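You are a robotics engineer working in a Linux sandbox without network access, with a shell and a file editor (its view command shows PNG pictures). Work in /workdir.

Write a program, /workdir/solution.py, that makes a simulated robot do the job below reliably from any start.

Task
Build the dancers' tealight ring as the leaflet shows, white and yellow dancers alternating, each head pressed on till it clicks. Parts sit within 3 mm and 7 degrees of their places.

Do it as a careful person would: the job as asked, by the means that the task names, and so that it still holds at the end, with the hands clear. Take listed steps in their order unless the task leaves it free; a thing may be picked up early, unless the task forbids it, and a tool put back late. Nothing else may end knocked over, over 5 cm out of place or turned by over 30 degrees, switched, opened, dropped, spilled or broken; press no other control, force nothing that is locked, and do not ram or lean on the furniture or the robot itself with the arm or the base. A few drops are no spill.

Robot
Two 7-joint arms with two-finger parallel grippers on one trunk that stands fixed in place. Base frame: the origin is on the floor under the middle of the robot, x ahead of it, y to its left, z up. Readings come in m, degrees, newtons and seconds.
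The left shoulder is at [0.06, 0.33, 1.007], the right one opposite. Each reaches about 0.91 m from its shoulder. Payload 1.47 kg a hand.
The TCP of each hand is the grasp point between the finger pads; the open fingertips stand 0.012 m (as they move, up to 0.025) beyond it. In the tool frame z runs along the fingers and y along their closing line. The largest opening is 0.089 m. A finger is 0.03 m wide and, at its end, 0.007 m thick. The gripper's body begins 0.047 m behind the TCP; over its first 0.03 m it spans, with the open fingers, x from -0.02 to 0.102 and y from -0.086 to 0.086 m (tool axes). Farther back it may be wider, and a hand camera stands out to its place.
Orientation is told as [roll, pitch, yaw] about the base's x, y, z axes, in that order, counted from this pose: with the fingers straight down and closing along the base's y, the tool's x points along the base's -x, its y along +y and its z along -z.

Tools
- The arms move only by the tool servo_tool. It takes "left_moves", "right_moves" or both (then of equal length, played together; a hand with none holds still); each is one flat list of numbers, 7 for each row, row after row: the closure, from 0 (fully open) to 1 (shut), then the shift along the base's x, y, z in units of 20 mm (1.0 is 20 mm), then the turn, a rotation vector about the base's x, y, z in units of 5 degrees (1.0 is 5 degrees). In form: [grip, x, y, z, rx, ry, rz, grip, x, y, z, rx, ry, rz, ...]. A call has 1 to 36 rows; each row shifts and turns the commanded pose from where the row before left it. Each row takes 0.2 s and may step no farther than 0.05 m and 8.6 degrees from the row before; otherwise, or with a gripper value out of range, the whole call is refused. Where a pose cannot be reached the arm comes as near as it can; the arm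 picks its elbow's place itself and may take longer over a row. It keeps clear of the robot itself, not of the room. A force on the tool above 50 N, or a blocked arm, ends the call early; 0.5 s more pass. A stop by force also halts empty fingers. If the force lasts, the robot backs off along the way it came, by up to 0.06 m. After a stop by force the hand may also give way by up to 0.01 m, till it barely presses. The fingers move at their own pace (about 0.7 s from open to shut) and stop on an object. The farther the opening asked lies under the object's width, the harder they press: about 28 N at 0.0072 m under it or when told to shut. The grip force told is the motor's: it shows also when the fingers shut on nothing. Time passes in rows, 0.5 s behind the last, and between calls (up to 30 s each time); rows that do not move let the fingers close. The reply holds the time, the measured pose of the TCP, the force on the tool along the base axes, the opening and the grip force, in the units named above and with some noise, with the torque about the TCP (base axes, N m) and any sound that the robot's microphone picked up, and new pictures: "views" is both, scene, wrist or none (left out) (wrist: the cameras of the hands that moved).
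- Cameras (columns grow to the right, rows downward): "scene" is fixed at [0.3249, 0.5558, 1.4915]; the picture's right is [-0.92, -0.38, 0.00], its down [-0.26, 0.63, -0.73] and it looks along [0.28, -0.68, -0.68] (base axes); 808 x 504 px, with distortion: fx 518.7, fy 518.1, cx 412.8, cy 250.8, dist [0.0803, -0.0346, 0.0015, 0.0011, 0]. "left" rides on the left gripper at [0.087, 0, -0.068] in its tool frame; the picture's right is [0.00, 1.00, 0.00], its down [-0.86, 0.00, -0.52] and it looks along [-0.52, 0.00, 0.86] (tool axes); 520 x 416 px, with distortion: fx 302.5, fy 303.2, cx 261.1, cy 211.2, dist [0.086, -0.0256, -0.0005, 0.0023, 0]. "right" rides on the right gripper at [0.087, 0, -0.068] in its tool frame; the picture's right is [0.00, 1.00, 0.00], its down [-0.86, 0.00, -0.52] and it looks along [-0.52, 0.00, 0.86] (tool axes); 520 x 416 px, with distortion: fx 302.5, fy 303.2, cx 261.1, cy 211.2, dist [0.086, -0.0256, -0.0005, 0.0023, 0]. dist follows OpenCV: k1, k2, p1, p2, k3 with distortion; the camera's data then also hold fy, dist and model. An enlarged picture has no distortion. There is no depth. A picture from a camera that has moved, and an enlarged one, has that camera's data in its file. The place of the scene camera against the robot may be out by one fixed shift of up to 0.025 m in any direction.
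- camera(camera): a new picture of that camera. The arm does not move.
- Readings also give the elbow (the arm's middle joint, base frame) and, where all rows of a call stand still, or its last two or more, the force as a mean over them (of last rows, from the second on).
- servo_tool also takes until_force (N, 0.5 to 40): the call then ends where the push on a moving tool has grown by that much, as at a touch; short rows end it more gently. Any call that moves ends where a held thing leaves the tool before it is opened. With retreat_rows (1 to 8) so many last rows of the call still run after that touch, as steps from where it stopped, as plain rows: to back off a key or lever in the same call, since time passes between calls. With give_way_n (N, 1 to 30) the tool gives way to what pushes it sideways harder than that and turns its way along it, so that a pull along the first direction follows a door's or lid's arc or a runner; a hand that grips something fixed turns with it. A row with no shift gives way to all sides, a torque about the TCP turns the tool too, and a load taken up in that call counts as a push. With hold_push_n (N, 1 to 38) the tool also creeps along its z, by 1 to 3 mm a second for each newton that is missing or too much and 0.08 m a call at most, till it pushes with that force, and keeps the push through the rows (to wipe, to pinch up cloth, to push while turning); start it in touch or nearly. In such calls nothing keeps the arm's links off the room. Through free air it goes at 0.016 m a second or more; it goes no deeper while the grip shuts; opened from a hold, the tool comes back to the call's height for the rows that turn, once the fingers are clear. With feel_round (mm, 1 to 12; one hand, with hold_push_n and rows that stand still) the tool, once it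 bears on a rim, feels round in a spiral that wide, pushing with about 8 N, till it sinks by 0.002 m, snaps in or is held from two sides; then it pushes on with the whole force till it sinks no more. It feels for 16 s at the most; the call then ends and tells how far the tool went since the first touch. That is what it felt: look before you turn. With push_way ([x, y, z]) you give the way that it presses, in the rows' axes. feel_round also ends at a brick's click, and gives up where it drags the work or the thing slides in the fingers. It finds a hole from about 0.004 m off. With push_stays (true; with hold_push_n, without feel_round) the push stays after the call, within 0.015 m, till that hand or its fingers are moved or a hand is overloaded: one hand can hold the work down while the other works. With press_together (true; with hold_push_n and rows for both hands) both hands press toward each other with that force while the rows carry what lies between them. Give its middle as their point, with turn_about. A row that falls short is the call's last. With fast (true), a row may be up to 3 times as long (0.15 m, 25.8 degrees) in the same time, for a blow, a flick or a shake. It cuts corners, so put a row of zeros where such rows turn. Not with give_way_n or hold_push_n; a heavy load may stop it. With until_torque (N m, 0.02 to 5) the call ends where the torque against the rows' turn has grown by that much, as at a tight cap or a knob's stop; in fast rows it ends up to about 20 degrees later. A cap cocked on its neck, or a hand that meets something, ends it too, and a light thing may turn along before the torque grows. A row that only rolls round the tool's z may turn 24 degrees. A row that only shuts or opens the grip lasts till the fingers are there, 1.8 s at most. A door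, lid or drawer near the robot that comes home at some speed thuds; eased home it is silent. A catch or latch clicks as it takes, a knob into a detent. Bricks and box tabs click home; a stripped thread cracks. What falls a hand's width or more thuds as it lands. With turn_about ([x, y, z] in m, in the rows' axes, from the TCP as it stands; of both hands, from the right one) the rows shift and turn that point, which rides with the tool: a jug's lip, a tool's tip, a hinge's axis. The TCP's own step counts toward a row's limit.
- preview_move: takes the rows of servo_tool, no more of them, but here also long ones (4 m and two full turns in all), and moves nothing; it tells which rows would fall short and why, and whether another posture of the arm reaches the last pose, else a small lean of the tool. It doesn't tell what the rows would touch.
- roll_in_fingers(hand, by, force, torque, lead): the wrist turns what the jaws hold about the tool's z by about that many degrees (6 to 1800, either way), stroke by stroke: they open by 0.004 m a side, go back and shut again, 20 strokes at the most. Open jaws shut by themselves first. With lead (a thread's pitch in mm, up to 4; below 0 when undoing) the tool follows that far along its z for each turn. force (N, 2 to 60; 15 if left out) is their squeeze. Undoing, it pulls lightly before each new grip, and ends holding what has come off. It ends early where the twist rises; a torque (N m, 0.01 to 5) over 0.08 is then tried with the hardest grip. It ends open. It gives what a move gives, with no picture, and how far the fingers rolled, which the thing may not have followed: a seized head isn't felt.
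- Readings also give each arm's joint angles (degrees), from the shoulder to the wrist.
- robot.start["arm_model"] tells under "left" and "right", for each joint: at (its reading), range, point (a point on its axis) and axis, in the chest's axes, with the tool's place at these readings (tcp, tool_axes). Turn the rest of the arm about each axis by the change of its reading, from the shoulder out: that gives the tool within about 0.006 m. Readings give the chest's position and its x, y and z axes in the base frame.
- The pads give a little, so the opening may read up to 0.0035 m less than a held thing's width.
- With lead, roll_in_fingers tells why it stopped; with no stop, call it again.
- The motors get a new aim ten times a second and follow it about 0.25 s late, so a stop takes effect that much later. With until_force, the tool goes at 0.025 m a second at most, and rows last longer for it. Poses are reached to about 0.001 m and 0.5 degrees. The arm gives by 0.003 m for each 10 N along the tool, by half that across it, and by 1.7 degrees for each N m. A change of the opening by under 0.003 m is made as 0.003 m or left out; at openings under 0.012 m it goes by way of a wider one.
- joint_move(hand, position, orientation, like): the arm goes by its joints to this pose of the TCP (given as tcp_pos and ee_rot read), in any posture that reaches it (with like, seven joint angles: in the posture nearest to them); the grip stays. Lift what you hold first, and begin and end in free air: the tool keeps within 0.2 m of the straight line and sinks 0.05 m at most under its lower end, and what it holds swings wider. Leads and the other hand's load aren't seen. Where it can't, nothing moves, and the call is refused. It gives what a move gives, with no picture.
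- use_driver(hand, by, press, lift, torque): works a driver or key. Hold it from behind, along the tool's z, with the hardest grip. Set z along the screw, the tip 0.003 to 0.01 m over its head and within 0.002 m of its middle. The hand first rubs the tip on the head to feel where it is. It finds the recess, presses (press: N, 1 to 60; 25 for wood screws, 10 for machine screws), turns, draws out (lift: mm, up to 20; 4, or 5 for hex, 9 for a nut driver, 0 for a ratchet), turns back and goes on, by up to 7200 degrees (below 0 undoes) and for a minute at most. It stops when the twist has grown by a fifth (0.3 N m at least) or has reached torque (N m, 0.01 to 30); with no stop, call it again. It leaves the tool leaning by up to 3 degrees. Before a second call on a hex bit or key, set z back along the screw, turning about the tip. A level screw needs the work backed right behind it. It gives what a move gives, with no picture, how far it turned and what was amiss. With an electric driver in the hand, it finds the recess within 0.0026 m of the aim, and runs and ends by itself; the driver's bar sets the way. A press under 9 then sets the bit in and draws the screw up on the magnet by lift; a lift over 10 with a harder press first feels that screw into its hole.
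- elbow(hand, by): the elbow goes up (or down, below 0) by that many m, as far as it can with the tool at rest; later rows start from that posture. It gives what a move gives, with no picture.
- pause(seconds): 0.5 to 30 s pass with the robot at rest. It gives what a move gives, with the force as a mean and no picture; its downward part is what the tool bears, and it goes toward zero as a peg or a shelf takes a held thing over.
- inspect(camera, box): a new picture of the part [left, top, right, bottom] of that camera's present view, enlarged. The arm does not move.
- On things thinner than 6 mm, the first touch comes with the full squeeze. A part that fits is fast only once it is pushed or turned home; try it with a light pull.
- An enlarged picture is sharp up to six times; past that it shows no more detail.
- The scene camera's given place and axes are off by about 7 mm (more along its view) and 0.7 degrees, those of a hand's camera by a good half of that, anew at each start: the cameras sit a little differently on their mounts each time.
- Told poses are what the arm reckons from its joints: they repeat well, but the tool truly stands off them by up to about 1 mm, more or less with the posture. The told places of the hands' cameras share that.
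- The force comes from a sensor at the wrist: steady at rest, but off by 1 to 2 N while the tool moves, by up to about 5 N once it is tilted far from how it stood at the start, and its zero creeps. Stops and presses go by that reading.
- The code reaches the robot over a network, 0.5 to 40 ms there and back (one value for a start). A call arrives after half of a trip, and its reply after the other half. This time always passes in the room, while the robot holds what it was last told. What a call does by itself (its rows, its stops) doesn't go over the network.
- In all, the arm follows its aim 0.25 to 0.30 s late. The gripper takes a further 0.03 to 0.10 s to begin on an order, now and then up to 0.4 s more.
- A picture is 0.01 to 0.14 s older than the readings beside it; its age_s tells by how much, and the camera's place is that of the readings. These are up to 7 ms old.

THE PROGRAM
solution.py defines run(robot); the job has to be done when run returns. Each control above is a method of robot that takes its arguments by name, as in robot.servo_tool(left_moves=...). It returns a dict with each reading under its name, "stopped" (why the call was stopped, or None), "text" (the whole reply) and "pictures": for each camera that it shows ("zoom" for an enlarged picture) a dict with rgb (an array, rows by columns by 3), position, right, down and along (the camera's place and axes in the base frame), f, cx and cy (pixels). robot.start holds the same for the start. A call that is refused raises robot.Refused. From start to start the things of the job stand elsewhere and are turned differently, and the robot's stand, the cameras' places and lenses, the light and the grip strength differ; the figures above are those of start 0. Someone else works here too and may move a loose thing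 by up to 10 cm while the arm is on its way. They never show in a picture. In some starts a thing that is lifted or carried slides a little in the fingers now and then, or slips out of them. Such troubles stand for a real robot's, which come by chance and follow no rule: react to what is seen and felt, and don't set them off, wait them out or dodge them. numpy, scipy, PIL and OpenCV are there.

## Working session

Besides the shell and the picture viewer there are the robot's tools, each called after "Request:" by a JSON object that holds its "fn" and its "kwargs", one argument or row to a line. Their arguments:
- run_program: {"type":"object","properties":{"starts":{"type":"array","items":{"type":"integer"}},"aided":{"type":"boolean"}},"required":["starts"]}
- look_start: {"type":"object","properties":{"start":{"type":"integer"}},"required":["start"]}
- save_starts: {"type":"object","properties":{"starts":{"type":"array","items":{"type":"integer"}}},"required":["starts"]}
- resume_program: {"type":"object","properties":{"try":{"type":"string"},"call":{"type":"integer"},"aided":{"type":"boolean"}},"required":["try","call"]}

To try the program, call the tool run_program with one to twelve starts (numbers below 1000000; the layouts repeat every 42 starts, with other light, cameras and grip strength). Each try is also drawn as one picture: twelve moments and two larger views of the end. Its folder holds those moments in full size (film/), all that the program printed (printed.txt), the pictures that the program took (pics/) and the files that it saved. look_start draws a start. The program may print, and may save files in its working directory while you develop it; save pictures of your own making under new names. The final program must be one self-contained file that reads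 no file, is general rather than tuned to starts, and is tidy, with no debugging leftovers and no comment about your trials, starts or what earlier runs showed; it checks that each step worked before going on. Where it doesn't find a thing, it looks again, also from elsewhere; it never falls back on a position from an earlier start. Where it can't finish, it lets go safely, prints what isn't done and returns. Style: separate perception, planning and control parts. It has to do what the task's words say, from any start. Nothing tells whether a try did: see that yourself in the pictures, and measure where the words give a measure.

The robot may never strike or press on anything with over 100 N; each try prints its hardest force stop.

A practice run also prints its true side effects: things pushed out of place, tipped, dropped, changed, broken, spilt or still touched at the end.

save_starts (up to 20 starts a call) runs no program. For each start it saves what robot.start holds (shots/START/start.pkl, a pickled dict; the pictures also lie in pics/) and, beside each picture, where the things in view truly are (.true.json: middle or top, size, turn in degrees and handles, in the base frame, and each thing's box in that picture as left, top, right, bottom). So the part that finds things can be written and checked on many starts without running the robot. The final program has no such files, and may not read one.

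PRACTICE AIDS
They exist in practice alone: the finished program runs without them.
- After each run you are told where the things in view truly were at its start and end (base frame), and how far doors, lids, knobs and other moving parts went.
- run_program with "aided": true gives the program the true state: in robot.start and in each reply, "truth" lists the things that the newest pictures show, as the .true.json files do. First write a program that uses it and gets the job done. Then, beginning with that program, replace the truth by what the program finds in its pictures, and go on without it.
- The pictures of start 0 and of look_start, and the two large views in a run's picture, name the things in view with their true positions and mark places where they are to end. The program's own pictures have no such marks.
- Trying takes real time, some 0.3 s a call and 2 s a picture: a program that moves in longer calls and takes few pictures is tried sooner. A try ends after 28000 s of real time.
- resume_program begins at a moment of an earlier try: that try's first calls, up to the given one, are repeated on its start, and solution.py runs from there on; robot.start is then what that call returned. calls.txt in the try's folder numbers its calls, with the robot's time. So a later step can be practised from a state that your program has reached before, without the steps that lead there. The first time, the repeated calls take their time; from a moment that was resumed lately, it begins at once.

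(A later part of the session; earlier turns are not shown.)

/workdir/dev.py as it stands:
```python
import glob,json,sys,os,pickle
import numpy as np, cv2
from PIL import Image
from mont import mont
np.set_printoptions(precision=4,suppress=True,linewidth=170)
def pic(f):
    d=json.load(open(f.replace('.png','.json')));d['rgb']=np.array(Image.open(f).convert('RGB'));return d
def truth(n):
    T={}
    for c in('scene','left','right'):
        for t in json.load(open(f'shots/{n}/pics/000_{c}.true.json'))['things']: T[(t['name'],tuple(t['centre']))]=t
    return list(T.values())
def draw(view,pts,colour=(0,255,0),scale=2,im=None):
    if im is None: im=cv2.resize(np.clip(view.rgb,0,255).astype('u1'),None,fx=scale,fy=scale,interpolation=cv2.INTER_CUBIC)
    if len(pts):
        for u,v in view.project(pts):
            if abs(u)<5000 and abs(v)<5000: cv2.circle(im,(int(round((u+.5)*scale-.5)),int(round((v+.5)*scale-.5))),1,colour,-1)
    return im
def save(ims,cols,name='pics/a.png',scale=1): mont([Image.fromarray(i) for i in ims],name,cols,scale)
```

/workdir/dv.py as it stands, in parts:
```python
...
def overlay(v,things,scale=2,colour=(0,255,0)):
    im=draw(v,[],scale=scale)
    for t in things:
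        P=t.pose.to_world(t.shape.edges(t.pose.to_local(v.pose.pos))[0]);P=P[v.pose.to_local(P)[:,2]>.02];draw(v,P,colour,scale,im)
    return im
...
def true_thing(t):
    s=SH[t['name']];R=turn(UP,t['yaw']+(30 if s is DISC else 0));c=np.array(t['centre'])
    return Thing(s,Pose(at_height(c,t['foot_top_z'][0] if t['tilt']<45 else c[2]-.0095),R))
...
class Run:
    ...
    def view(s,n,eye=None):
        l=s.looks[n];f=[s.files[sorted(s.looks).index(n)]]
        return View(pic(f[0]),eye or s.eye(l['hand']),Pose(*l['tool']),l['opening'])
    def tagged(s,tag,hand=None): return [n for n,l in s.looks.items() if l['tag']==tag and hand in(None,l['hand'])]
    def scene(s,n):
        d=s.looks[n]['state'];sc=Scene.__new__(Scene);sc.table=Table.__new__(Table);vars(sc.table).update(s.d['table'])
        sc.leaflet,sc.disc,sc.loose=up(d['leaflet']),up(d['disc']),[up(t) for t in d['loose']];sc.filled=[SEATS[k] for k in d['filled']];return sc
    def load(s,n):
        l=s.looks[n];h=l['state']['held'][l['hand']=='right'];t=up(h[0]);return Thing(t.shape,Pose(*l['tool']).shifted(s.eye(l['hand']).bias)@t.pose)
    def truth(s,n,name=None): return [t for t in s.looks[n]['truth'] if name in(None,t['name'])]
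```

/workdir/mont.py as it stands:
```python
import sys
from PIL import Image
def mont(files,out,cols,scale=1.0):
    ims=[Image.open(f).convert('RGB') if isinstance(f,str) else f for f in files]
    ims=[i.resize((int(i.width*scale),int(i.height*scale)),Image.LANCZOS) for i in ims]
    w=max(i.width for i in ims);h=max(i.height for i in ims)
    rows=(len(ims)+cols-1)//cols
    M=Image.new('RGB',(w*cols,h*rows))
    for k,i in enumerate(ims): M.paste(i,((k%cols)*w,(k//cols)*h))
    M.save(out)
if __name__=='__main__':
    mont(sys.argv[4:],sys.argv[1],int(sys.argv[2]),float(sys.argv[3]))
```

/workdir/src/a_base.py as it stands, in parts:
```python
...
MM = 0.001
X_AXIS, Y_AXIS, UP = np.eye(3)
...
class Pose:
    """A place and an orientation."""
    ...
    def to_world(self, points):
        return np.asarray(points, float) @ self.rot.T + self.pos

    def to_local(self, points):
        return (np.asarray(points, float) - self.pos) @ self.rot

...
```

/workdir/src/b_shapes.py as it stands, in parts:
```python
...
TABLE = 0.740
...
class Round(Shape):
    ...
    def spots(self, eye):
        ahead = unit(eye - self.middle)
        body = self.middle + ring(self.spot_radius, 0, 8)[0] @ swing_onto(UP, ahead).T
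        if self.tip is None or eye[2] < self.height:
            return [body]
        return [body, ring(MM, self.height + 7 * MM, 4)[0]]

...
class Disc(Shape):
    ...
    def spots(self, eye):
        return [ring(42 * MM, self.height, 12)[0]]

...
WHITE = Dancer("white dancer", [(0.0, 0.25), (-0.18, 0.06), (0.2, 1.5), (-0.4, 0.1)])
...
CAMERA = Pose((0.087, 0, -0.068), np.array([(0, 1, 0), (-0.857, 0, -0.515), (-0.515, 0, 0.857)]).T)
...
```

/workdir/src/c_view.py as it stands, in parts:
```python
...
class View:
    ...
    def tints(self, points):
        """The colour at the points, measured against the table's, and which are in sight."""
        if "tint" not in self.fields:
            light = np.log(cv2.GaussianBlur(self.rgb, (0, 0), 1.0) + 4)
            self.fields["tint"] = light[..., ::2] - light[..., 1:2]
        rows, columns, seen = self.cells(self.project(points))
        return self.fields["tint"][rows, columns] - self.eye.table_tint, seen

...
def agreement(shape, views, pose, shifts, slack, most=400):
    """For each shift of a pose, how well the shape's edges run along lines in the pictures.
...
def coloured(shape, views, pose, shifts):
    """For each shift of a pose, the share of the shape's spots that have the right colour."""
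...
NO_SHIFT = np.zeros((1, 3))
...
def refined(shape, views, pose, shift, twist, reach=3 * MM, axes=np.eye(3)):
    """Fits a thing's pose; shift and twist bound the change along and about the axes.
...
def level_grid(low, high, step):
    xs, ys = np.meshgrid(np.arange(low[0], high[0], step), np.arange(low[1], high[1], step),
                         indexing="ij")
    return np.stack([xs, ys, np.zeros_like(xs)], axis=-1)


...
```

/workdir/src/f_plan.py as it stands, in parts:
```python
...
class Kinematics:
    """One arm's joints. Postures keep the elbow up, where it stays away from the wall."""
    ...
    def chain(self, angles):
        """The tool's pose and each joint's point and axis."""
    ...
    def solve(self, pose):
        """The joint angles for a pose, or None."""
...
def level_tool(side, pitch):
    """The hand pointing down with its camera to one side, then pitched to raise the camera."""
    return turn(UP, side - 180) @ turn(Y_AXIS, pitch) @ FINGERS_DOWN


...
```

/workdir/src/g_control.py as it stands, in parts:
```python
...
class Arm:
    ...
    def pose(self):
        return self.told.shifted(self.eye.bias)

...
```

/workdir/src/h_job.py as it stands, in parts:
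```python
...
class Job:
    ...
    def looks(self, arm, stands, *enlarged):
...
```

View /workdir/pics/a.png

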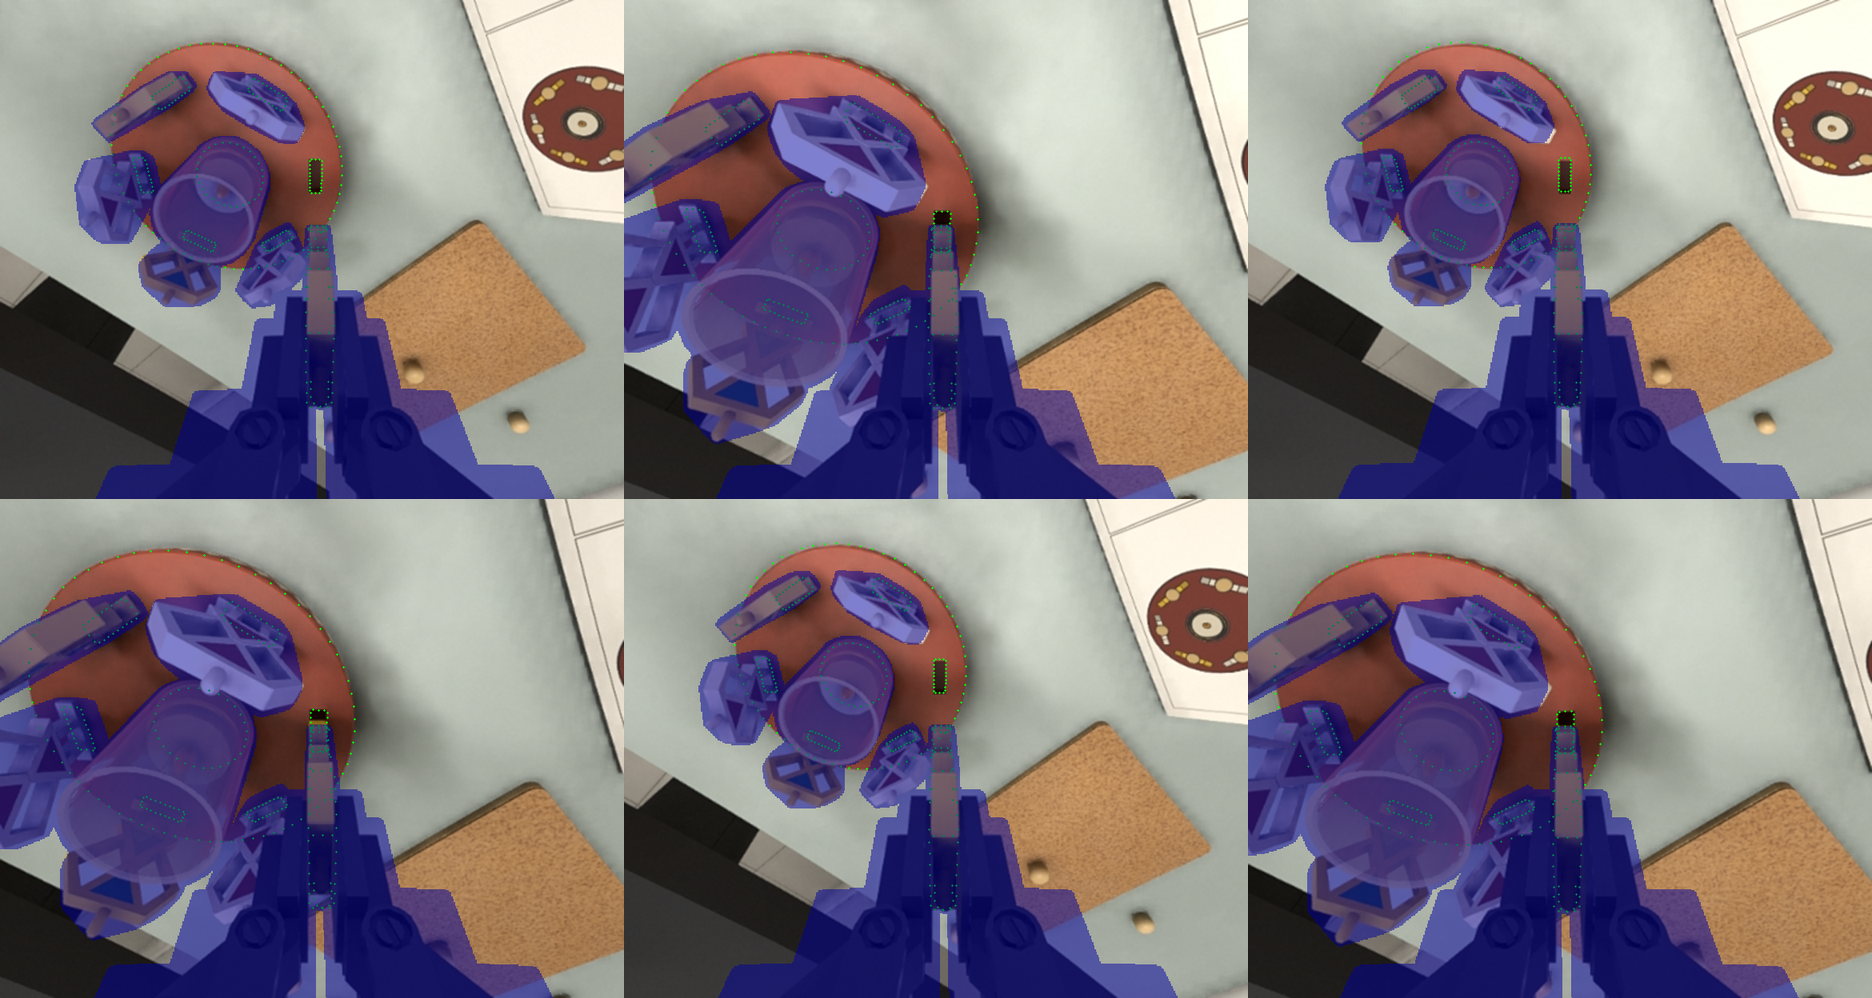

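```bash
cd /workdir && sed -n 298,336p runs/014_start1/log.txt | cut -c1-200; cat > t1.py <<'E'
from dv import *
R=Run('014_start1')
ims=[]
for n in [n for n in R.looks if 198<=n<=215]:
    v=R.view(n)
    try: held=[R.load(n)]
    except: continue
    print(n,R.looks[n]['tag'],[(t['centre'],t['tilt'],t['yaw'],t['foot_top_z']) for t in R.truth(n,'dancer') if t['centre'][2]>.8],R.looks[n]['tool'][0])
    ims.append(overlay(v,held,1.5))
save(ims,3,scale=.8)
E
python t1.py
```

```text
[198  255.7]     . servo l 5r g1.00 d[ 0.   0.  18.8]  -> [0.5445 0.3379 0.8452] F [-0.3  0.2 -0.1] w 0.008  
[199  257.3]     . servo l 5r g1.00 d[  0.    0.  118.9]  -> [0.5446 0.3373 0.9404] F [-0.3 -0.1  0.5] w 0.008  
[200  257.3]     look pick
[200  257.3] in_hand white dancer [0.5445 0.3373 0.9027] lean 0.3 yaw 99.3 sc 0.68 | err [ 0.5 -0.7  0.7] tilt 0 yaw -81.0 change [-0.5  0.2 -0.1] (0.0s)
[201  260.2]     . joint l   -> [ 0.4788 -0.043   0.9407] F [-0.1  0.1 -0.1] w 0.008  
[202  260.2]     look insert
[202  260.2] in_hand white dancer [ 0.4784 -0.0431  0.903 ] lean 0.5 yaw 166.9 sc 0.34 | err [-0.6 -0.1  7. ] tilt 0 yaw -13.0 change [-0.4 -0.1 -0. ] (0.0s)
[202  260.2] follow_disc disc [0.4928 0.0176 0.749 ] lean 0.0 yaw 17.0 sc 0.86 | err [ 0.8 -0.4  0. ] tilt 0 yaw -73.0 (0.0s)
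[203  261.9]     . servo l 5r g1.00 d[   0.4    1.4 -106.9]  -> [ 0.4793 -0.0404  0.8548] F [-0.3  0.   0.2] w 0.008  
[204  261.9]     look insert
[204  261.9] in_hand white dancer [ 0.4787 -0.0404  0.8172] lean 0.3 yaw 166.8 sc 0.37 | err [-0.3 -0.4  7.2] tilt 0 yaw -13.0 change [-0.   0.2 -0.1] (0.0s)
[204  261.9] follow_disc disc [0.4929 0.0176 0.749 ] lean 0.0 yaw 16.9 sc 0.81 | err [ 0.9 -0.4  0. ] tilt 0 yaw -73.0 (0.0s)
[205  262.9]     . servo l 2r g1.00 d[  0.8  -2.7 -26.4]  -> [ 0.4806 -0.043   0.8455] F [-1.9  0.9  6.5] w 0.008  
[206  263.9]     . servo l 2r g1.00 d[-1.8  2.5 -7.8]  -> [ 0.4807 -0.0431  0.8454] F [ 0.   0.9 11.2] w 0.008  
[207  264.9]     . servo l 2r g1.00 d[-2.   2.7 -7.6]  -> [ 0.4809 -0.043   0.8454] F [-1.3  0.5 16.8] w 0.008  
[207  264.9] !!!! TROUBLE the left arm fell short @ fill/insert/move
[207  264.9] ==== STEP filled 5 real 258
[208  266.4]     . servo l 5r g1.00 d[  0.    0.  118.5]  -> [ 0.478  -0.0398  0.9292] F [-0.3  0.1  0. ] w 0.008  
[209  267.4]     . servo l 2r g1.00 d[ 5.8 -6.4 22. ]  -> [ 0.4809 -0.0433  0.9391] F [-0.3  0.   0. ] w 0.008  
[210  269.2]     . joint l   -> [ 0.5158 -0.0334  1.0323] F [-0.4 -0.1  0. ] w 0.008  
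[211  269.2]     look look_again
[211  269.2] find_disc disc [0.4929 0.0177 0.749 ] lean 0.0 yaw 17.0 sc 0.55 | err [ 0.9 -0.3  0. ] tilt 0 yaw -73.0 ; leaflet [0.6776 0.0396 0.8699] lean 0.0 yaw -9.2 sc 0.84 (0.6s)
[211  269.2] ==== STEP filled 5 real 264
[212  271.7]     . joint l   -> [ 0.4795 -0.0412  0.9394] F [-0.4  0.4 -0.3] w 0.008  
[213  271.7]     look insert
[213  271.7] in_hand white dancer [ 0.4786 -0.0414  0.9019] lean 0.6 yaw 167.0 sc 0.35 | err [-1.4 -0.4  6.9] tilt 1 yaw -13.0 change [ 0.  -0.1 -0.1] (0.0s)
[213  271.7] follow_disc disc [0.4926 0.0174 0.749 ] lean 0.0 yaw 16.8 sc 0.86 | err [ 0.6 -0.6  0. ] tilt 0 yaw -73.0 (0.0s)
[214  273.4]     . servo l 5r g1.00 d[   0.6   -1.1 -105.5]  -> [ 0.4804 -0.0427  0.8555] F [-0.3  0.   0.1] w 0.008  
[215  273.4]     look insert
[215  273.4] in_hand white dancer [ 0.4795 -0.0427  0.8179] lean 0.3 yaw 166.9 sc 0.38 | err [-0.5 -0.7  6.9] tilt 0 yaw -13.0 change [0.4 0.  0. ] (0.0s)
[215  273.4] follow_disc disc [0.4927 0.0173 0.749 ] lean 0.0 yaw 16.9 sc 0.81 | err [ 0.7 -0.7  0. ] tilt 0 yaw -73.0 (0.0s)
[216  274.4]     . servo l 2r g1.00 d[ -0.8   1.4 -27.9]  -> [ 0.4796 -0.0416  0.8418] F [-1.2  0.2  0.4] w 0.008  
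[217  276.6]     . servo l 8r g1.00 d[0. 0. 0.] {'hold_push_n': 5} -> [ 0.4797 -0.0423  0.8357] F [-2.4  1.7  5.5] w 0.008  
[218  278.1]     . servo l 5r g1.00 d[0. 0. 0.] {'hold_push_n': 10} -> [ 0.48   -0.0426  0.8358] F [-4.5  1.8 10.3] w 0.008  
[219  279.7]     . servo l 2r g0.79 d[0. 0. 0.]  -> [ 0.4798 -0.0424  0.8359] F [-0.3  0.2  0.2] w 0.0192  
[220  280.7]     . servo l 2r g0.79 d[ 0.  0. 40.]  -> [ 0.48   -0.0414  0.8503] F [-0.3  0.1 -0.1] w 0.0192  
[221  281.9]     . servo l 3r g0.79 d[ 0.   0.  49.6]  -> [ 0.4798 -0.0422  0.8829] F [-0.3  0.1  0.2] w 0.0192  
[222  281.9]     look insert
[222  281.9] seen_at_seat white dancer [ 0.4793 -0.0422  0.7917] lean 0.1 yaw -13.3 sc 0.72 | err [ 0.3 -0.2  0.7] tilt 0 yaw -13.0 (0.0s)
200 pick [([0.544, 0.338, 0.902], 0, -81.0, [0.859, 0.946])] [0.5446 0.3373 0.9404]
202 insert [([0.479, -0.043, 0.896], 0, -13.0, [0.852, 0.94])] [ 0.4788 -0.043   0.9407]
204 insert [([0.479, -0.04, 0.81], 0, -13.0, [0.766, 0.854])] [ 0.4793 -0.0404  0.8548]
211 look_again [([0.516, -0.033, 0.988], 0, -65.0, [0.944, 1.032])] [ 0.5158 -0.0334  1.0323]
213 insert [([0.48, -0.041, 0.895], 1, -13.0, [0.851, 0.939])] [ 0.4795 -0.0412  0.9394]
215 insert [([0.48, -0.042, 0.811], 0, -13.0, [0.768, 0.855])] [ 0.4804 -0.0427  0.8555]
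```

View /workdir/pics/a.png

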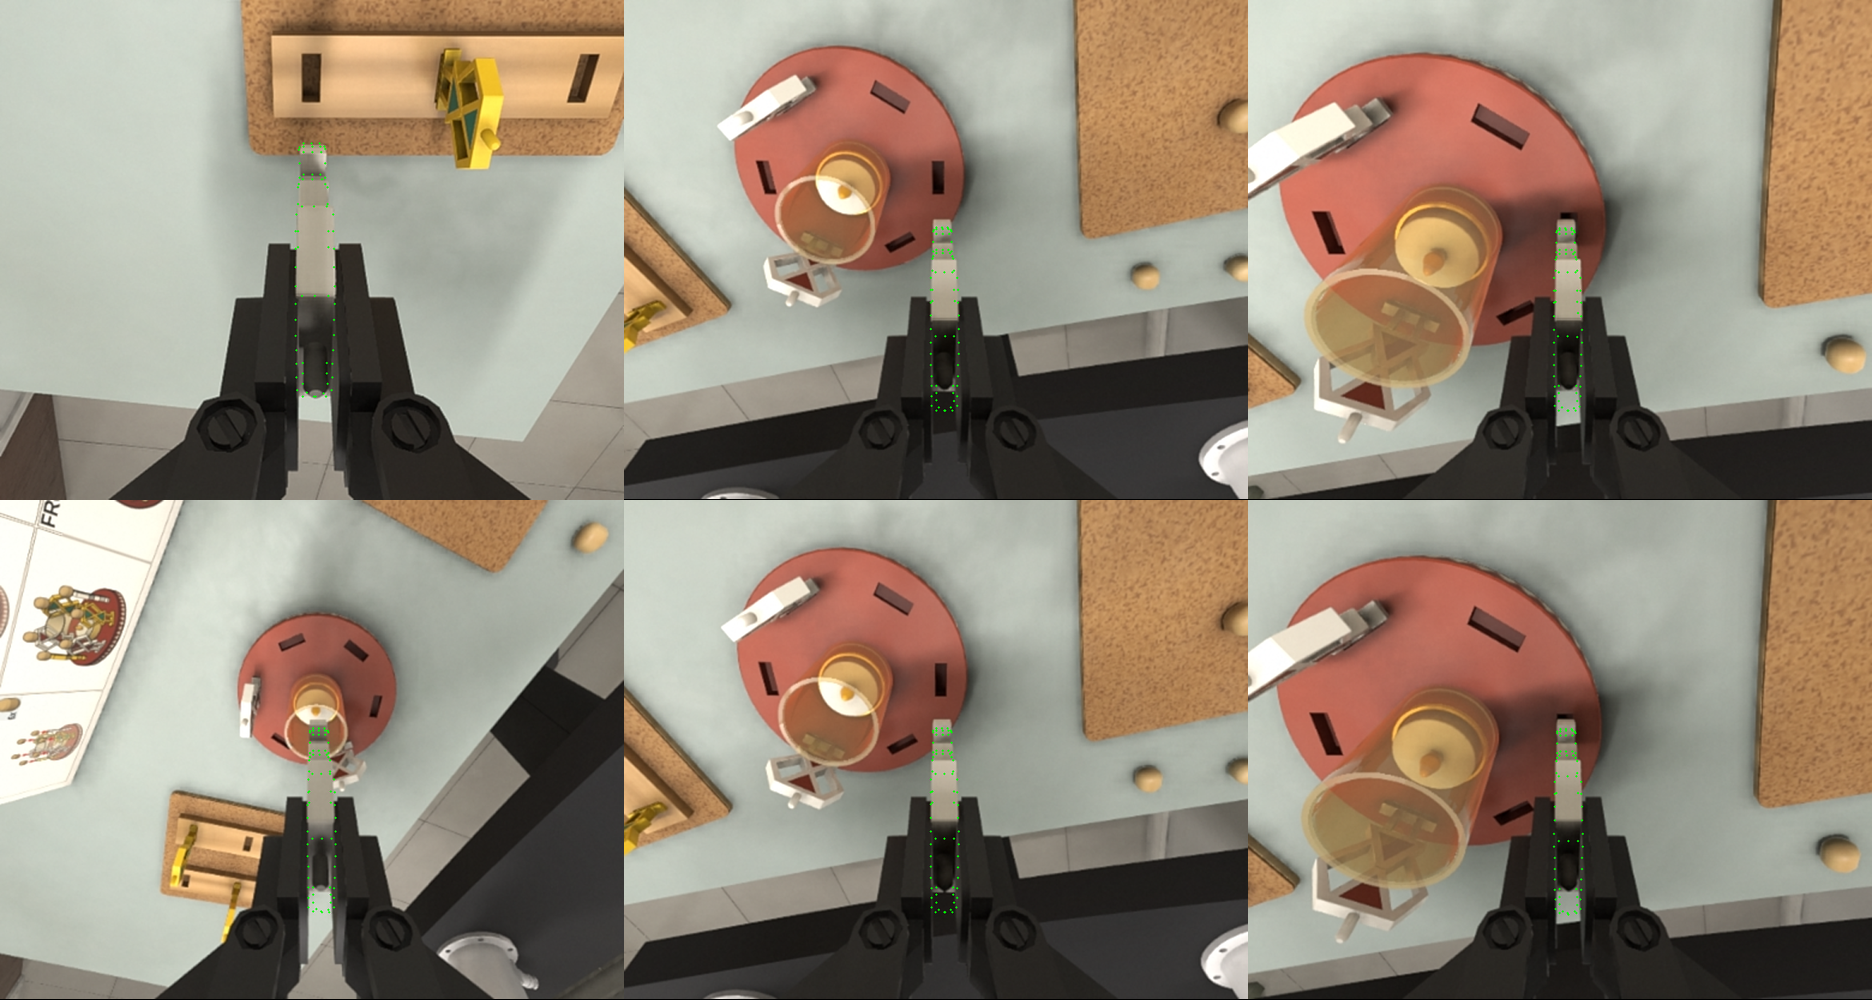

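```bash
cd /workdir && sed -n 48,72p runs/014_start3/log.txt | cut -c1-170; sed -n 272,341p runs/014_start3/log.txt | grep -v "    \. \|look " | cut -c1-170; cat > t1.py <<'E'
from dv import *
R=Run('014_start3')
ims=[]
for n in R.tagged('take_stock')[:4]:
    v=R.view(n);nn=min(k for k in R.looks if k>n+1 and R.looks[k]['tag']=='examine');sc=R.scene(nn)
    ims.append(overlay(v,[t for t in sc.loose if isinstance(t.shape,Dancer)],1.8))
save(ims,2,scale=1)
E
python t1.py
```

```text
[ 46   68.3]     . joint l   -> [0.6207 0.0051 0.8851] F [0.1 0.  0. ] w 0.0887  
[ 47   68.3]     look get_to_know
[ 47   68.3] calibrate 6 views disc [0.619  0.0086 0.749 ] lean 0.0 yaw 7.0 sc 0.90 | err [ 1.  -0.4  0. ] tilt 0 yaw -83.0 mount [0.2253 0.8336 3.4122] [-0.2928  0.0538 
[ 48   70.8]     . joint l   -> [0.5191 0.3749 1.0067] F [ 0.  -0.1 -0.2] w 0.0887  
[ 49   70.8]     look take_stock
[ 50   76.3]     . joint l   -> [0.5198 0.2737 1.0065] F [0.3 0.  0.1] w 0.0887  
[ 51   76.3]     look take_stock
[ 51   76.3] list_loose 
        tealight [ 0.6664 -0.3829  0.7636] lean 0.6 yaw -0.3 sc 0.90
        holder [ 0.4518 -0.2312  0.7499] lean 4.0 yaw -0.0 sc 0.89
        head [ 0.8487 -0.2562  0.7489] lean 0.1 yaw 0.0 sc 0.77
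        tube [ 0.6824 -0.2235  0.786 ] lean 0.3 yaw 0.2 sc 0.77
        head [ 0.4403 -0.3439  0.7497] lean 0.4 yaw -0.0 sc 0.77
        head [ 0.461  -0.3006  0.7502] lean 0.3 yaw 0.0 sc 0.76
        head [ 0.4576 -0.1401  0.7498] lean 0.1 yaw -0.0 sc 0.75
        head [ 0.583  -0.217   0.7579] lean 0.1 yaw 0.0 sc 0.68
        head [ 0.6427 -0.313   0.7577] lean 0.2 yaw -0.0 sc 0.64
        yellow dancer [0.5794 0.3272 0.7915] lean 0.6 yaw 88.1 sc 0.53
        yellow dancer [0.5055 0.2408 0.7917] lean 0.6 yaw 87.4 sc 0.51
        white dancer [0.5751 0.2374 0.7917] lean 0.6 yaw 88.1 sc 0.51
        white dancer [0.6493 0.3238 0.7918] lean 0.3 yaw 88.1 sc 0.50
        yellow dancer [0.6468 0.2338 0.7916] lean 3.7 yaw 87.5 sc 0.45
        head [ 0.513  -0.2978  0.7463] lean 0.1 yaw -0.0 sc 0.43
        white dancer [0.4696 0.2575 0.7805] lean 1.6 yaw 88.9 sc 0.42 (0.0s)
[ 51   76.3] ==== STEP filled 0 real 76
[180  221.6] ==== STEP filled 5 real 212
[180  221.6] two_lookouts left (0.0s)
[184  226.6] studied white dancer [0.4656 0.2614 0.7438] lean 90.9 yaw 160.1 sc 0.06 | err [-39.4  21.4 -47.2] tilt 0 yaw -93.0 (1.4s)
[184  226.6] !!!! TROUBLE no loose white dancer is in sight @ fill/choose
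[184  226.6] ==== STEP filled 5 real 218
[199  248.2] find_disc disc [0.6189 0.0091 0.749 ] lean 0.0 yaw 7.1 sc 0.55 | err [0.9 0.1 0. ] tilt 0 yaw -83.0 ; leaflet [0.8096 0.0686 0.8699] lean 0.0 yaw -18.3 sc 0.
[199  248.2] two_lookouts left (0.0s)
[203  258.5] follow_disc disc [0.6193 0.0087 0.749 ] lean 0.0 yaw 7.1 sc 0.86 | err [ 1.3 -0.3  0. ] tilt 0 yaw -83.0 (0.1s)
[203  258.5] seen_at_seat tube [0.6198 0.0081 0.7958] lean 0.2 yaw 7.3 sc 0.78 | err [0.8 0.1 0.8] tilt 0 yaw -72.0 (0.0s)
[203  258.5] holds True (0.0s)
[203  258.5] seen_at_seat white dancer [0.6799 0.0157 0.7921] lean 0.3 yaw 97.2 sc 0.54 | err [ 0.9 -0.3  1.1] tilt 0 yaw -83.0 (0.0s)
[203  258.5] holds True (0.0s)
[203  258.5] seen_at_seat white dancer [0.5825 0.057  0.7922] lean 0.1 yaw -142.9 sc 0.57 | err [ 0.5 -0.   1.2] tilt 0 yaw -143.0 (0.0s)
[203  258.5] holds True (0.0s)
[207  268.8] list_loose 
        head [ 0.8488 -0.2562  0.749 ] lean 0.1 yaw 0.0 sc 0.79
        head [ 0.4397 -0.3433  0.7476] lean 0.2 yaw -0.0 sc 0.78
        head [ 0.4605 -0.3011  0.7488] lean 0.2 yaw -0.0 sc 0.74
        head [ 0.5828 -0.2168  0.758 ] lean 0.1 yaw -0.0 sc 0.68
        head [ 0.4562 -0.1379  0.7563] lean 0.2 yaw 0.0 sc 0.64
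        head [ 0.6425 -0.3128  0.7579] lean 0.5 yaw -0.0 sc 0.64
        white dancer [0.4619 0.2813 0.7902] lean 4.7 yaw 84.4 sc 0.60
        yellow dancer [0.5052 0.2408 0.7919] lean 0.7 yaw 87.5 sc 0.53
        white dancer [ 0.4052 -0.2689  0.801 ] lean 1.4 yaw 90.3 sc 0.53
        yellow dancer [0.5792 0.3271 0.7918] lean 0.4 yaw 87.3 sc 0.53
        yellow dancer [0.6448 0.2339 0.7917] lean 0.2 yaw 87.3 sc 0.48
        head [ 0.5132 -0.2975  0.7467] lean 0.3 yaw 0.0 sc 0.42
        head [0.6624 0.3313 0.748 ] lean 0.1 yaw 0.0 sc 0.38 (0.0s)
[207  268.8] ==== STEP filled 5 real 415
[207  268.8] two_lookouts left (0.0s)
[211  303.2] studied white dancer [0.4724 0.2708 0.7854] lean 13.1 yaw 80.3 sc 0.03 | err [-32.6  30.8  -5.6] tilt 0 yaw -93.0 (0.8s)
[211  303.2] two_lookouts right (0.0s)
[216  310.8] studied white dancer [ 0.4027 -0.2594  0.7905] lean 15.0 yaw 9.3 sc 0.17 | err [-179.3 -316.4   -0.5] tilt 0 yaw -143.0 (0.7s)
[216  310.8] !!!! TROUBLE no loose white dancer is in sight @ fill/choose
```

View /workdir/pics/a.png

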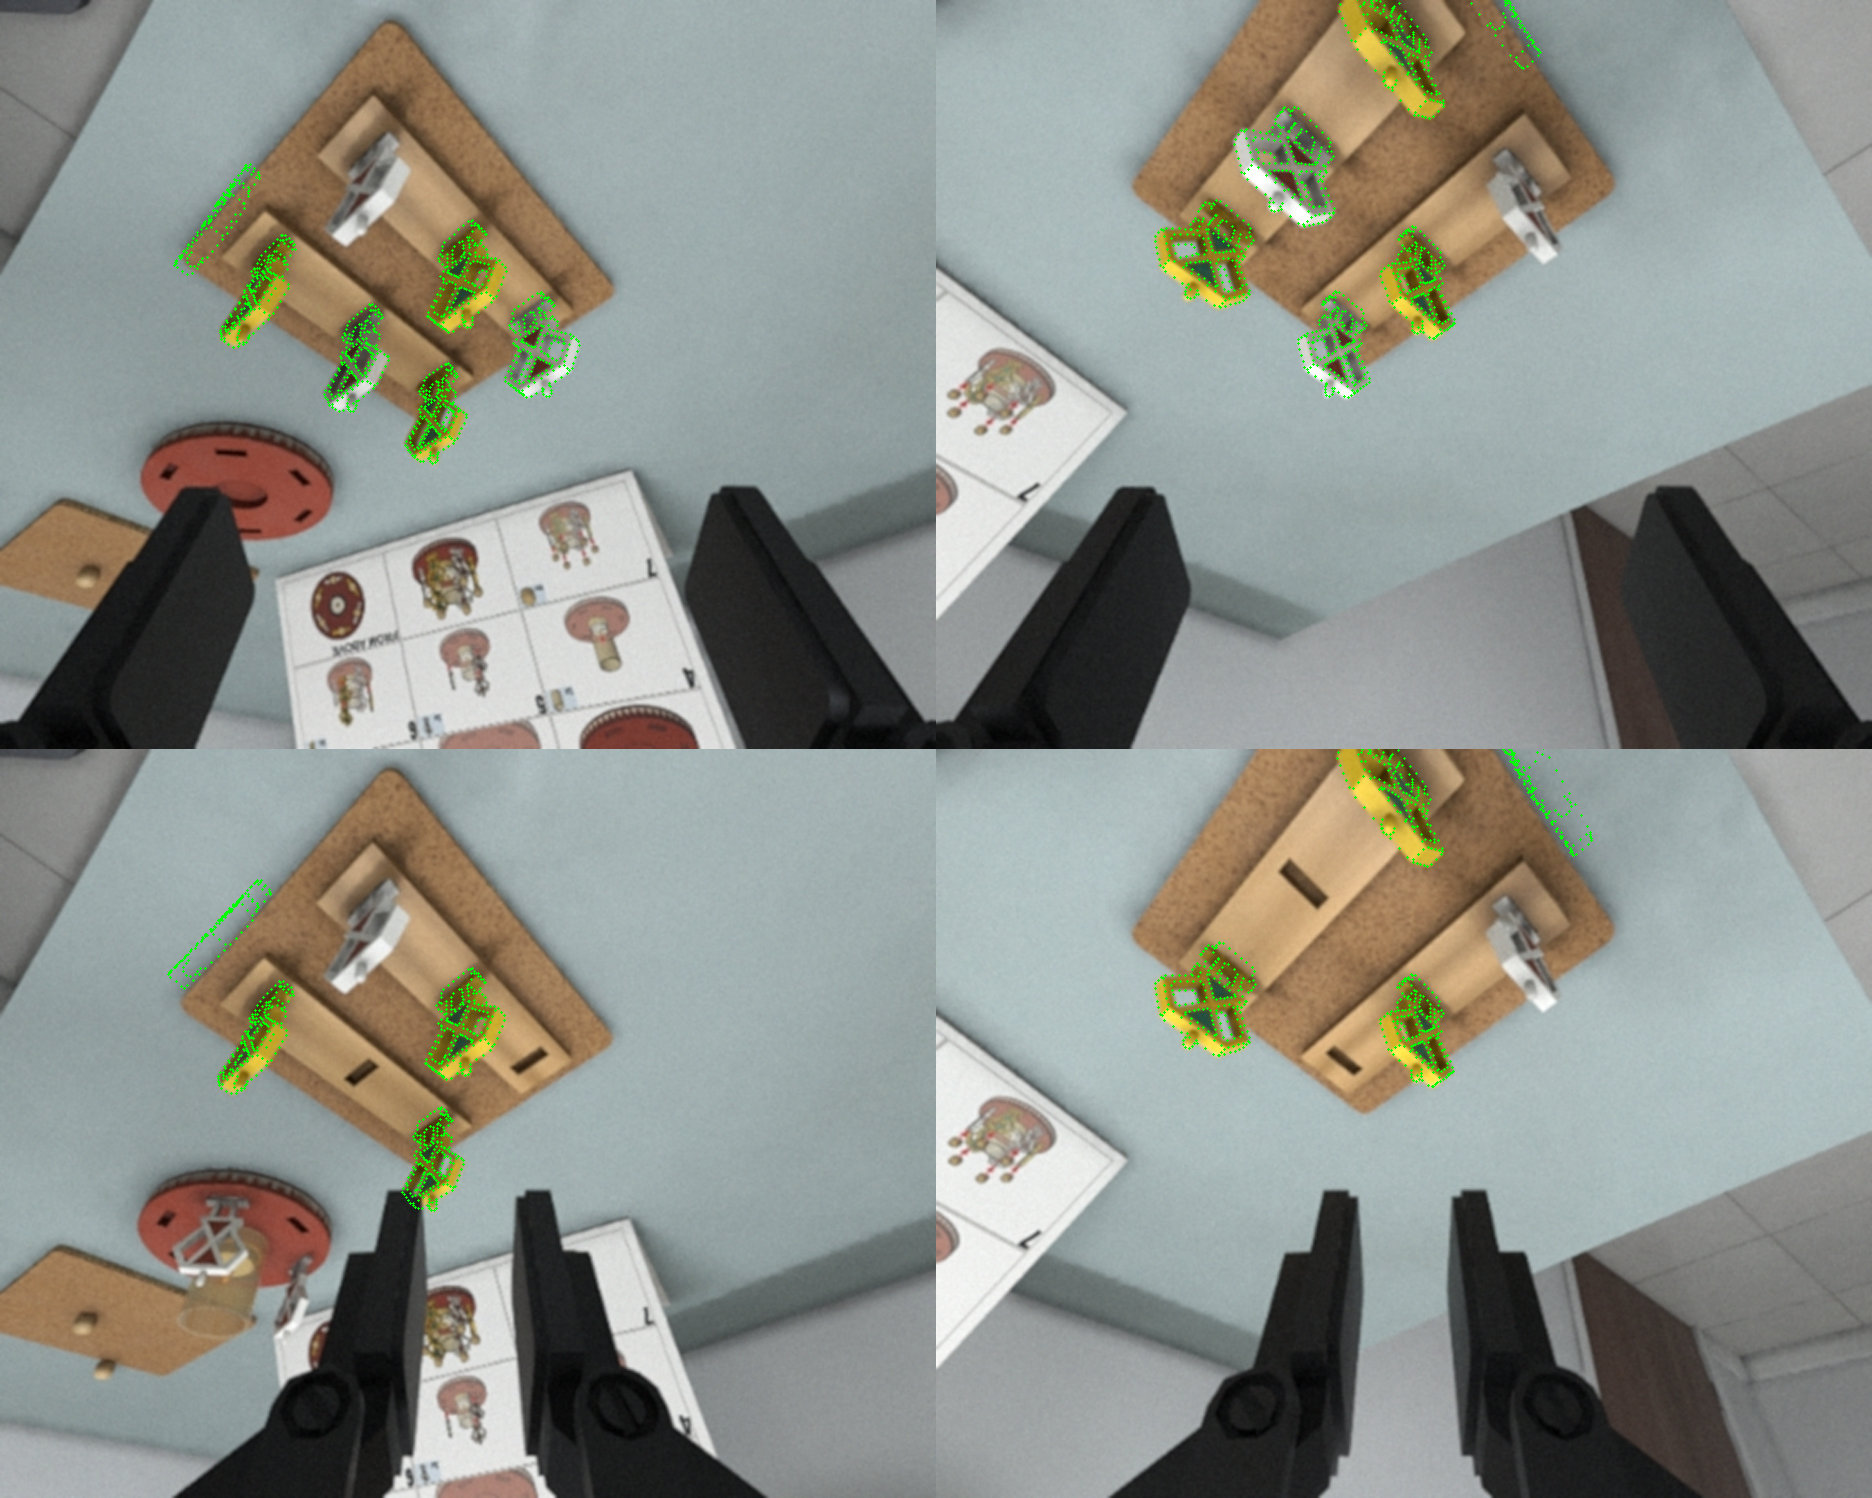

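```bash
cd /workdir && cat > t1.py <<'E'
from dv import *
for name in ('014_start3','014_start1','014_start8'):
    R=Run(name)
    ns=R.tagged('take_stock')[:2]
    if not ns: continue
    vs=[R.view(n) for n in ns]
    print(name,R.d['table']['rack'],[(t['centre'],t['yaw']) for t in R.truth(ns[0]) if 'rack' in t['name']])
    for t in R.truth(ns[0],'dancer'):
        th=true_thing(t);th.pose.pos+=[.0008,0,0]
        f=refined(WHITE,vs,th.pose,2*MM,2)
        out=[]
        for v in vs:
            sp=WHITE.spots(f.pose.to_local(v.pose.pos));tt=[v.tints(f.pose.to_world(s)) for s in sp]
            out.append([np.round(np.percentile(a[b],[10,50,90],axis=0).T,2).tolist() if b.any() else None for a,b in tt])
        if out[0][0][1][1]>-.3: print(t['centre'],round(f.score,2),agreement(WHITE,vs,f.pose,NO_SHIFT,2*MM,70),coloured(WHITE,vs,f.pose,NO_SHIFT),out)
    pts=level_grid((.45,.1),(.8,.6),.005).reshape(-1,3)+UP*TABLE
    for v in vs:
        a,b=v.tints(pts);a=a[b];a=a[abs(a).max(1)<.08];print(' table',np.percentile(a,[2,10,50,90,98],axis=0).T.round(3).tolist())
for s in range(20): print(s,[(t['centre'],t['yaw']) for t in truth(s) if 'rack' in t['name']],end=';')
E
python t1.py
```

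```text
014_start3 [0.586 0.324 0.748] []
[0.509, 0.33, 0.791] 0.51 [0.3188] [1.] [[[[0.07, 0.08, 0.08], [-0.03, -0.02, -0.01]]], [[[0.07, 0.08, 0.09], [-0.05, -0.02, -0.01]]]]
[0.649, 0.324, 0.791] 0.5 [0.3001] [1.] [[[[0.08, 0.09, 0.09], [-0.08, -0.03, -0.02]], [[0.64, 0.68, 0.74], [-0.3, -0.28, -0.26]]], [[[0.09, 0.09, 0.1], [-0.06, -0.04, -0.02]], [[0.63, 0.66, 0.69], [-0.27, -0.25, -0.25]]]]
[0.574, 0.237, 0.791] 0.5 [0.3102] [1.] [[[[0.08, 0.09, 0.11], [-0.07, -0.04, -0.02]], [[0.45, 0.48, 0.55], [-0.23, -0.21, -0.18]]], [[[0.08, 0.09, 0.1], [-0.06, -0.03, -0.01]], [[0.6, 0.66, 0.68], [-0.28, -0.26, -0.23]]]]
 table [[-0.01, -0.007, -0.001, 0.006, 0.06], [-0.031, -0.008, -0.001, 0.004, 0.007]]
 table [[-0.011, -0.008, -0.002, 0.004, 0.029], [-0.014, -0.007, -0.001, 0.004, 0.007]]
014_start1 [0.49  0.334 0.748] []
[0.405, 0.316, 0.791] 0.55 [0.3529] [1.] [[[[0.03, 0.04, 0.07], [-0.02, 0.01, 0.04]]], [[[0.06, 0.08, 0.09], [-0.05, -0.02, -0.02]]]]
[0.543, 0.338, 0.791] 0.5 [0.3357] [1.] [[[[0.04, 0.06, 0.1], [-0.07, -0.01, 0.03]], [[0.67, 0.67, 0.73], [-0.35, -0.32, -0.32]]], [[[0.05, 0.06, 0.09], [-0.07, -0.02, 0.03]], [[0.71, 0.73, 0.76], [-0.33, -0.33, -0.31]]]]
[0.489, 0.238, 0.791] 0.56 [0.4094] [1.] [[[[0.04, 0.07, 0.1], [-0.06, -0.02, 0.01]]], [[[0.03, 0.06, 0.09], [-0.06, 0.0, 0.05]], [[0.68, 0.73, 0.75], [-0.34, -0.33, -0.31]]]]
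 table [[-0.009, -0.006, -0.002, 0.023, 0.071], [-0.023, -0.009, -0.001, 0.002, 0.004]]
 table [[-0.009, -0.006, -0.002, 0.006, 0.055], [-0.014, -0.007, -0.001, 0.003, 0.039]]
014_start8 [0.532 0.43  0.748] []
[0.455, 0.434, 0.791] 0.56 [0.3611] [1.] [[[[0.07, 0.07, 0.08], [-0.03, -0.02, -0.0]]], [[[0.07, 0.08, 0.09], [-0.05, -0.02, -0.01]]]]
[0.595, 0.444, 0.791] 0.53 [0.3647] [1.] [[[[0.07, 0.08, 0.11], [-0.08, -0.03, -0.01]], [[0.71, 0.77, 0.79], [-0.37, -0.34, -0.32]]], [[[0.06, 0.08, 0.1], [-0.05, -0.03, -0.01]], [[0.72, 0.74, 0.76], [-0.33, -0.32, -0.31]]]]
[0.532, 0.349, 0.791] 0.57 [0.3973] [1.] [[[[0.08, 0.09, 0.12], [-0.09, -0.03, -0.02]], [[0.5, 0.53, 0.55], [-0.29, -0.26, -0.23]]], [[[0.04, 0.09, 0.11], [-0.07, -0.03, 0.01]], [[0.73, 0.75, 0.76], [-0.34, -0.34, -0.34]]]]
 table [[-0.01, -0.007, -0.001, 0.073, 0.077], [-0.027, -0.012, -0.003, 0.003, 0.005]]
 table [[-0.01, -0.007, -0.002, 0.042, 0.076], [-0.026, -0.01, -0.001, 0.003, 0.006]]
0 [];1 [];2 [];3 [];4 [];5 [];6 [];7 [];8 [];9 [];10 [];11 [];12 [];13 [];14 [];15 [];16 [];17 [];18 [];19 [];
```

```bash
cd /workdir && grep -n "blocked\|TROUBLE" -B1 runs/014_start8/log.txt | cut -c1-170 | head -30; head -24 runs/014_start8/log.txt | cut -c1-120; cat > t1.py <<'E'
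from dv import *
R=Run('014_start8');st=R.d['start']
print(R.d['table']['low'],R.d['table']['high'])
for k in st:
    if 'joint' in k or 'elbow' in k or 'tcp' in k: print(k,st[k])
K=Kinematics(st,'right')
print(K.points,K.axes,K.rest,K.limits)
def fore(a):
    _,p,ax=K.chain(a);return p[3],p[4]+ax[4]*((p[3]-p[4])@ax[4]),ax[3]
home=K.solve(Pose((0.30,-0.33,1.13),level_tool(0,0)))
rot=level_tool(0,31)
S=[K.solve(Pose(np.array([x,y,1.2])-rot@CAMERA.pos,rot)) for x,y in [(0.44, -0.30), (0.70, -0.30), (0.70, 0.0), (0.44, 0.0)]]
for a in [home]+S: print(a.round(0),fore(a)[:2])
for a in np.linspace(S[-1],home,6): print(a.round(0),K.chain(a)[0].pos,fore(a))
E
python t1.py
```

```text
15-[ 15   20.5]     look survey
16:[ 16   22.9]     . joint r   -> [ 0.4094 -0.2014  1.1139] F [ 0.1 -0.3  0.4] w 0.0888 stopped (right hand): the arm was blocked; the commanded pose is now t 
17:[ 16   22.9] !!!! TROUBLE the right hand met something @ get_to_know/survey/swing/call
--
24-[ 23   31.8]     . joint l   -> [0.2706 0.4996 1.1303] F [-0.2 -0.2 -0.2] w 0.0888  
25:[ 24   34.4]     . joint r   -> [ 0.3606 -0.2925  1.0987] F [0.1 0.1 0.6] w 0.0888 stopped (right hand): the arm was blocked (forearm on something outsid 
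26:[ 24   34.4] !!!! TROUBLE the right hand met something @ get_to_know/survey/swing/call
--
41-[ 39   51.0]     look survey
42:[ 40   53.0]     . joint r   -> [ 0.4158 -0.1303  1.1023] F [-0.3 -0.4  0.3] w 0.0888 stopped (right hand): the arm was blocked (forearm on something outsid 
43:[ 40   53.0] !!!! TROUBLE the right hand met something @ get_to_know/survey/swing/call
--
131-[100  141.2]     look pick
132:[100  141.2] confirmed TROUBLE the holder is not where it was
133:[100  141.2] !!!! TROUBLE the holder is not where it was @ fill/pick/confirmed
--
149-[115  158.6]     look survey
150:[116  160.0]     . joint r   -> [ 0.3922 -0.1111  1.1032] F [ 0.  -0.4  0.7] w 0.0888 stopped (right hand): the arm was blocked; the commanded pose is now t 
151:[116  160.0] !!!! TROUBLE the right hand met something @ look_again/survey/swing/call
[  1    3.1]     . joint l   -> [0.2704 0.4995 1.1299] F [ 0.  -0.3  0. ] w 0.0888  
[  2    6.8]     . joint r   -> [ 0.2996 -0.3298  1.1297] F [0.  0.1 0.4] w 0.0888  
[  3    8.4]     . joint l   -> [0.4003 0.3298 1.0967] F [ 0.2 -0.2  0.3] w 0.0888  
[  4    8.4]     look survey
[  5   10.2]     . joint l   -> [0.6604 0.3302 1.0968] F [0.1 0.  0.1] w 0.0888  
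[  6   10.2]     look survey
[  7   12.2]     . joint l   -> [0.2701 0.5006 1.1297] F [-0.2 -0.3  0.2] w 0.0888  
[  8   13.8]     . joint r   -> [ 0.4004 -0.2995  1.097 ] F [ 0.2 -0.1  0.5] w 0.0888  
[  9   13.8]     look survey
[ 10   15.8]     . joint r   -> [ 0.6607 -0.3002  1.0971] F [ 0.2 -0.2  0.3] w 0.0888  
[ 11   15.8]     look survey
[ 12   18.1]     . joint r   -> [ 0.6603 -0.0011  1.0967] F [ 0.3 -0.1  0.6] w 0.0888  
[ 13   18.1]     look survey
[ 14   20.5]     . joint r   -> [ 0.4007 -0.0006  1.0964] F [ 0.3 -0.3  0.8] w 0.0888  
[ 15   20.5]     look survey
[ 16   22.9]     . joint r   -> [ 0.4094 -0.2014  1.1139] F [ 0.1 -0.3  0.4] w 0.0888 stopped (right hand): the arm was 
[ 16   22.9] !!!! TROUBLE the right hand met something @ get_to_know/survey/swing/call
[ 17   23.6]     . joint l   -> [0.27   0.4998 1.1301] F [ 0.2 -0.6  0.1] w 0.0888  
[ 18   25.1]     . joint r   -> [ 0.3002 -0.3303  1.1301] F [-0.5 -0.2  0.5] w 0.0888  
[ 19   26.5]     . joint l   -> [0.3706 0.3576 1.0963] F [0.  0.1 0. ] w 0.0888  
[ 20   26.5]     look survey
[ 21   29.2]     . joint l   -> [0.63   0.3578 1.0967] F [0.  0.  0.2] w 0.0888  
[ 22   29.2]     look survey
[ 23   31.8]     . joint l   -> [0.2706 0.4996 1.1303] F [-0.2 -0.2 -0.2] w 0.0888  
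[ 0.348 -0.492  0.   ] [1.03  0.732 0.   ]
left_tcp_pos [0.3717, 0.2761, 1.0714]
left_joint angles [79.6, -52.3, -42.9, 126.1, -32.8, 96.3, -133.8]
left_elbow [0.0579, 0.5408, 1.216]
right_tcp_pos [0.486, -0.1119, 1.0527]
right_joint angles [22.8, -0.2, 4.4, 103.0, -0.1, 77.2, -152.9]
right_elbow [0.106, -0.3061, 1.3001]
[[ 0.0601 -0.3301  1.0071]
 [ 0.0601 -0.3301  1.0071]
 [ 0.0592 -0.3305  1.3001]
 [ 0.106  -0.3065  1.3003]
 [ 0.4184 -0.1462  1.2996]
 [ 0.4184 -0.1462  1.2996]
 [ 0.4861 -0.1117  1.2026]] [[ 0.      0.      1.    ]
 [-0.3873  0.922   0.    ]
 [-0.0029 -0.0012  1.    ]
 [-0.4564  0.8898 -0.0002]
 [ 0.8675  0.4449 -0.2225]
 [-0.4567  0.8896 -0.0017]
 [ 0.0005 -0.0017 -1.    ]] [  22.78   -0.18    4.37  103.04   -0.09   77.16 -152.93] [[-175.  175.]
 [-116.  118.]
 [-175.  175.]
 [  -3.  181.]
 [-175.  175.]
 [ -95.  178.]
 [-175.  175.]]
[  0. -44.   0. 126.  -0.  98.   0.] (array([-0.1053, -0.3303,  1.2546]), array([-0.1156, -0.3302,  1.3314]))
[  7. -52.   0. 148.  -5.  53.   9.] (array([-0.1372, -0.3547,  1.2287]), array([-0.1291, -0.3536,  1.3057]))
[  3.   1.   0. 106.  -3.  42.   5.] (array([ 0.119 , -0.3267,  1.2989]), array([ 0.1424, -0.3253,  1.3727]))
[ 33.  22.   0.  78. -20.  55.  41.] (array([ 0.1917, -0.2432,  1.2596]), array([ 0.2024, -0.2361,  1.336 ]))
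[ 54. -16.   0. 121. -29.  60.  66.] (array([ 0.0425, -0.3548,  1.3033]), array([ 0.0537, -0.339 ,  1.3782]))
[ 54. -16.   0. 121. -29.  60.  66.] [ 0.4004 -0.      1.0969] (array([ 0.0425, -0.3548,  1.3033]), array([ 0.0537, -0.339 ,  1.3782]), array([-0.8135,  0.5816,  0.    ]))
[ 44. -22.   0. 122. -23.  67.  53.] [ 0.4204 -0.0955  1.1068] (array([ 0.0174, -0.3708,  1.2989]), array([ 0.0272, -0.3614,  1.3751]), array([-0.6891,  0.7247,  0.    ]))
[ 33. -27.   0. 123. -17.  75.  40.] [ 0.4136 -0.1811  1.1142] (array([-0.0132, -0.3771,  1.2918]), array([-0.0068, -0.373 ,  1.3689]), array([-0.5399,  0.8417,  0.    ]))
[ 22. -33.   0. 124. -12.  82.  26.] [ 0.3865 -0.2505  1.1199] (array([-0.0461, -0.3726,  1.282 ]), array([-0.0445, -0.3719,  1.3594]), array([-0.3714,  0.9285,  0.    ]))
[ 11. -38.   0. 125.  -6.  90.  13.] [ 0.3463 -0.3004  1.125 ] (array([-0.0779, -0.3568,  1.2695]), array([-0.0821, -0.3575,  1.3469]), array([-0.1895,  0.9819,  0.    ]))
[  0. -44.   0. 126.  -0.  98.   0.] [ 0.3  -0.33  1.13] (array([-0.1053, -0.3303,  1.2546]), array([-0.1156, -0.3302,  1.3314]), array([-0.0008,  1.    ,  0.    ]))
```

```bash
cd /workdir && grep -n "blocked" runs/014_start8/calls.txt | cut -c1-400 | head -5; cat runs/014_start8/printed.txt | head; ls runs/014_start8/film; python - <<'E'
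from PIL import Image
import glob
from mont import mont
fs=sorted(glob.glob('runs/014_start8/film/*.png'))
ims=[Image.open(f).convert('RGB') for f in (fs[0],fs[1],fs[2],fs[-1])]
print([i.size for i in ims])
mont(ims,'pics/a.png',2,1)
E
```

```text
Setback: the right hand met something.
Setback: the right hand met something.
Setback: the right hand met something.
Setback: the holder is not where it was.
filled 0 calls 116 clock 160.0 real 145
00_0s.png
01_12s.png
02_29s.png
03_40s.png
04_53s.png
05_64s.png
06_82s.png
07_95s.png
08_110s.png
09_124s.png
10_150s.png
11_160s.png
[(640, 400), (640, 400), (640, 400), (640, 400)]
```

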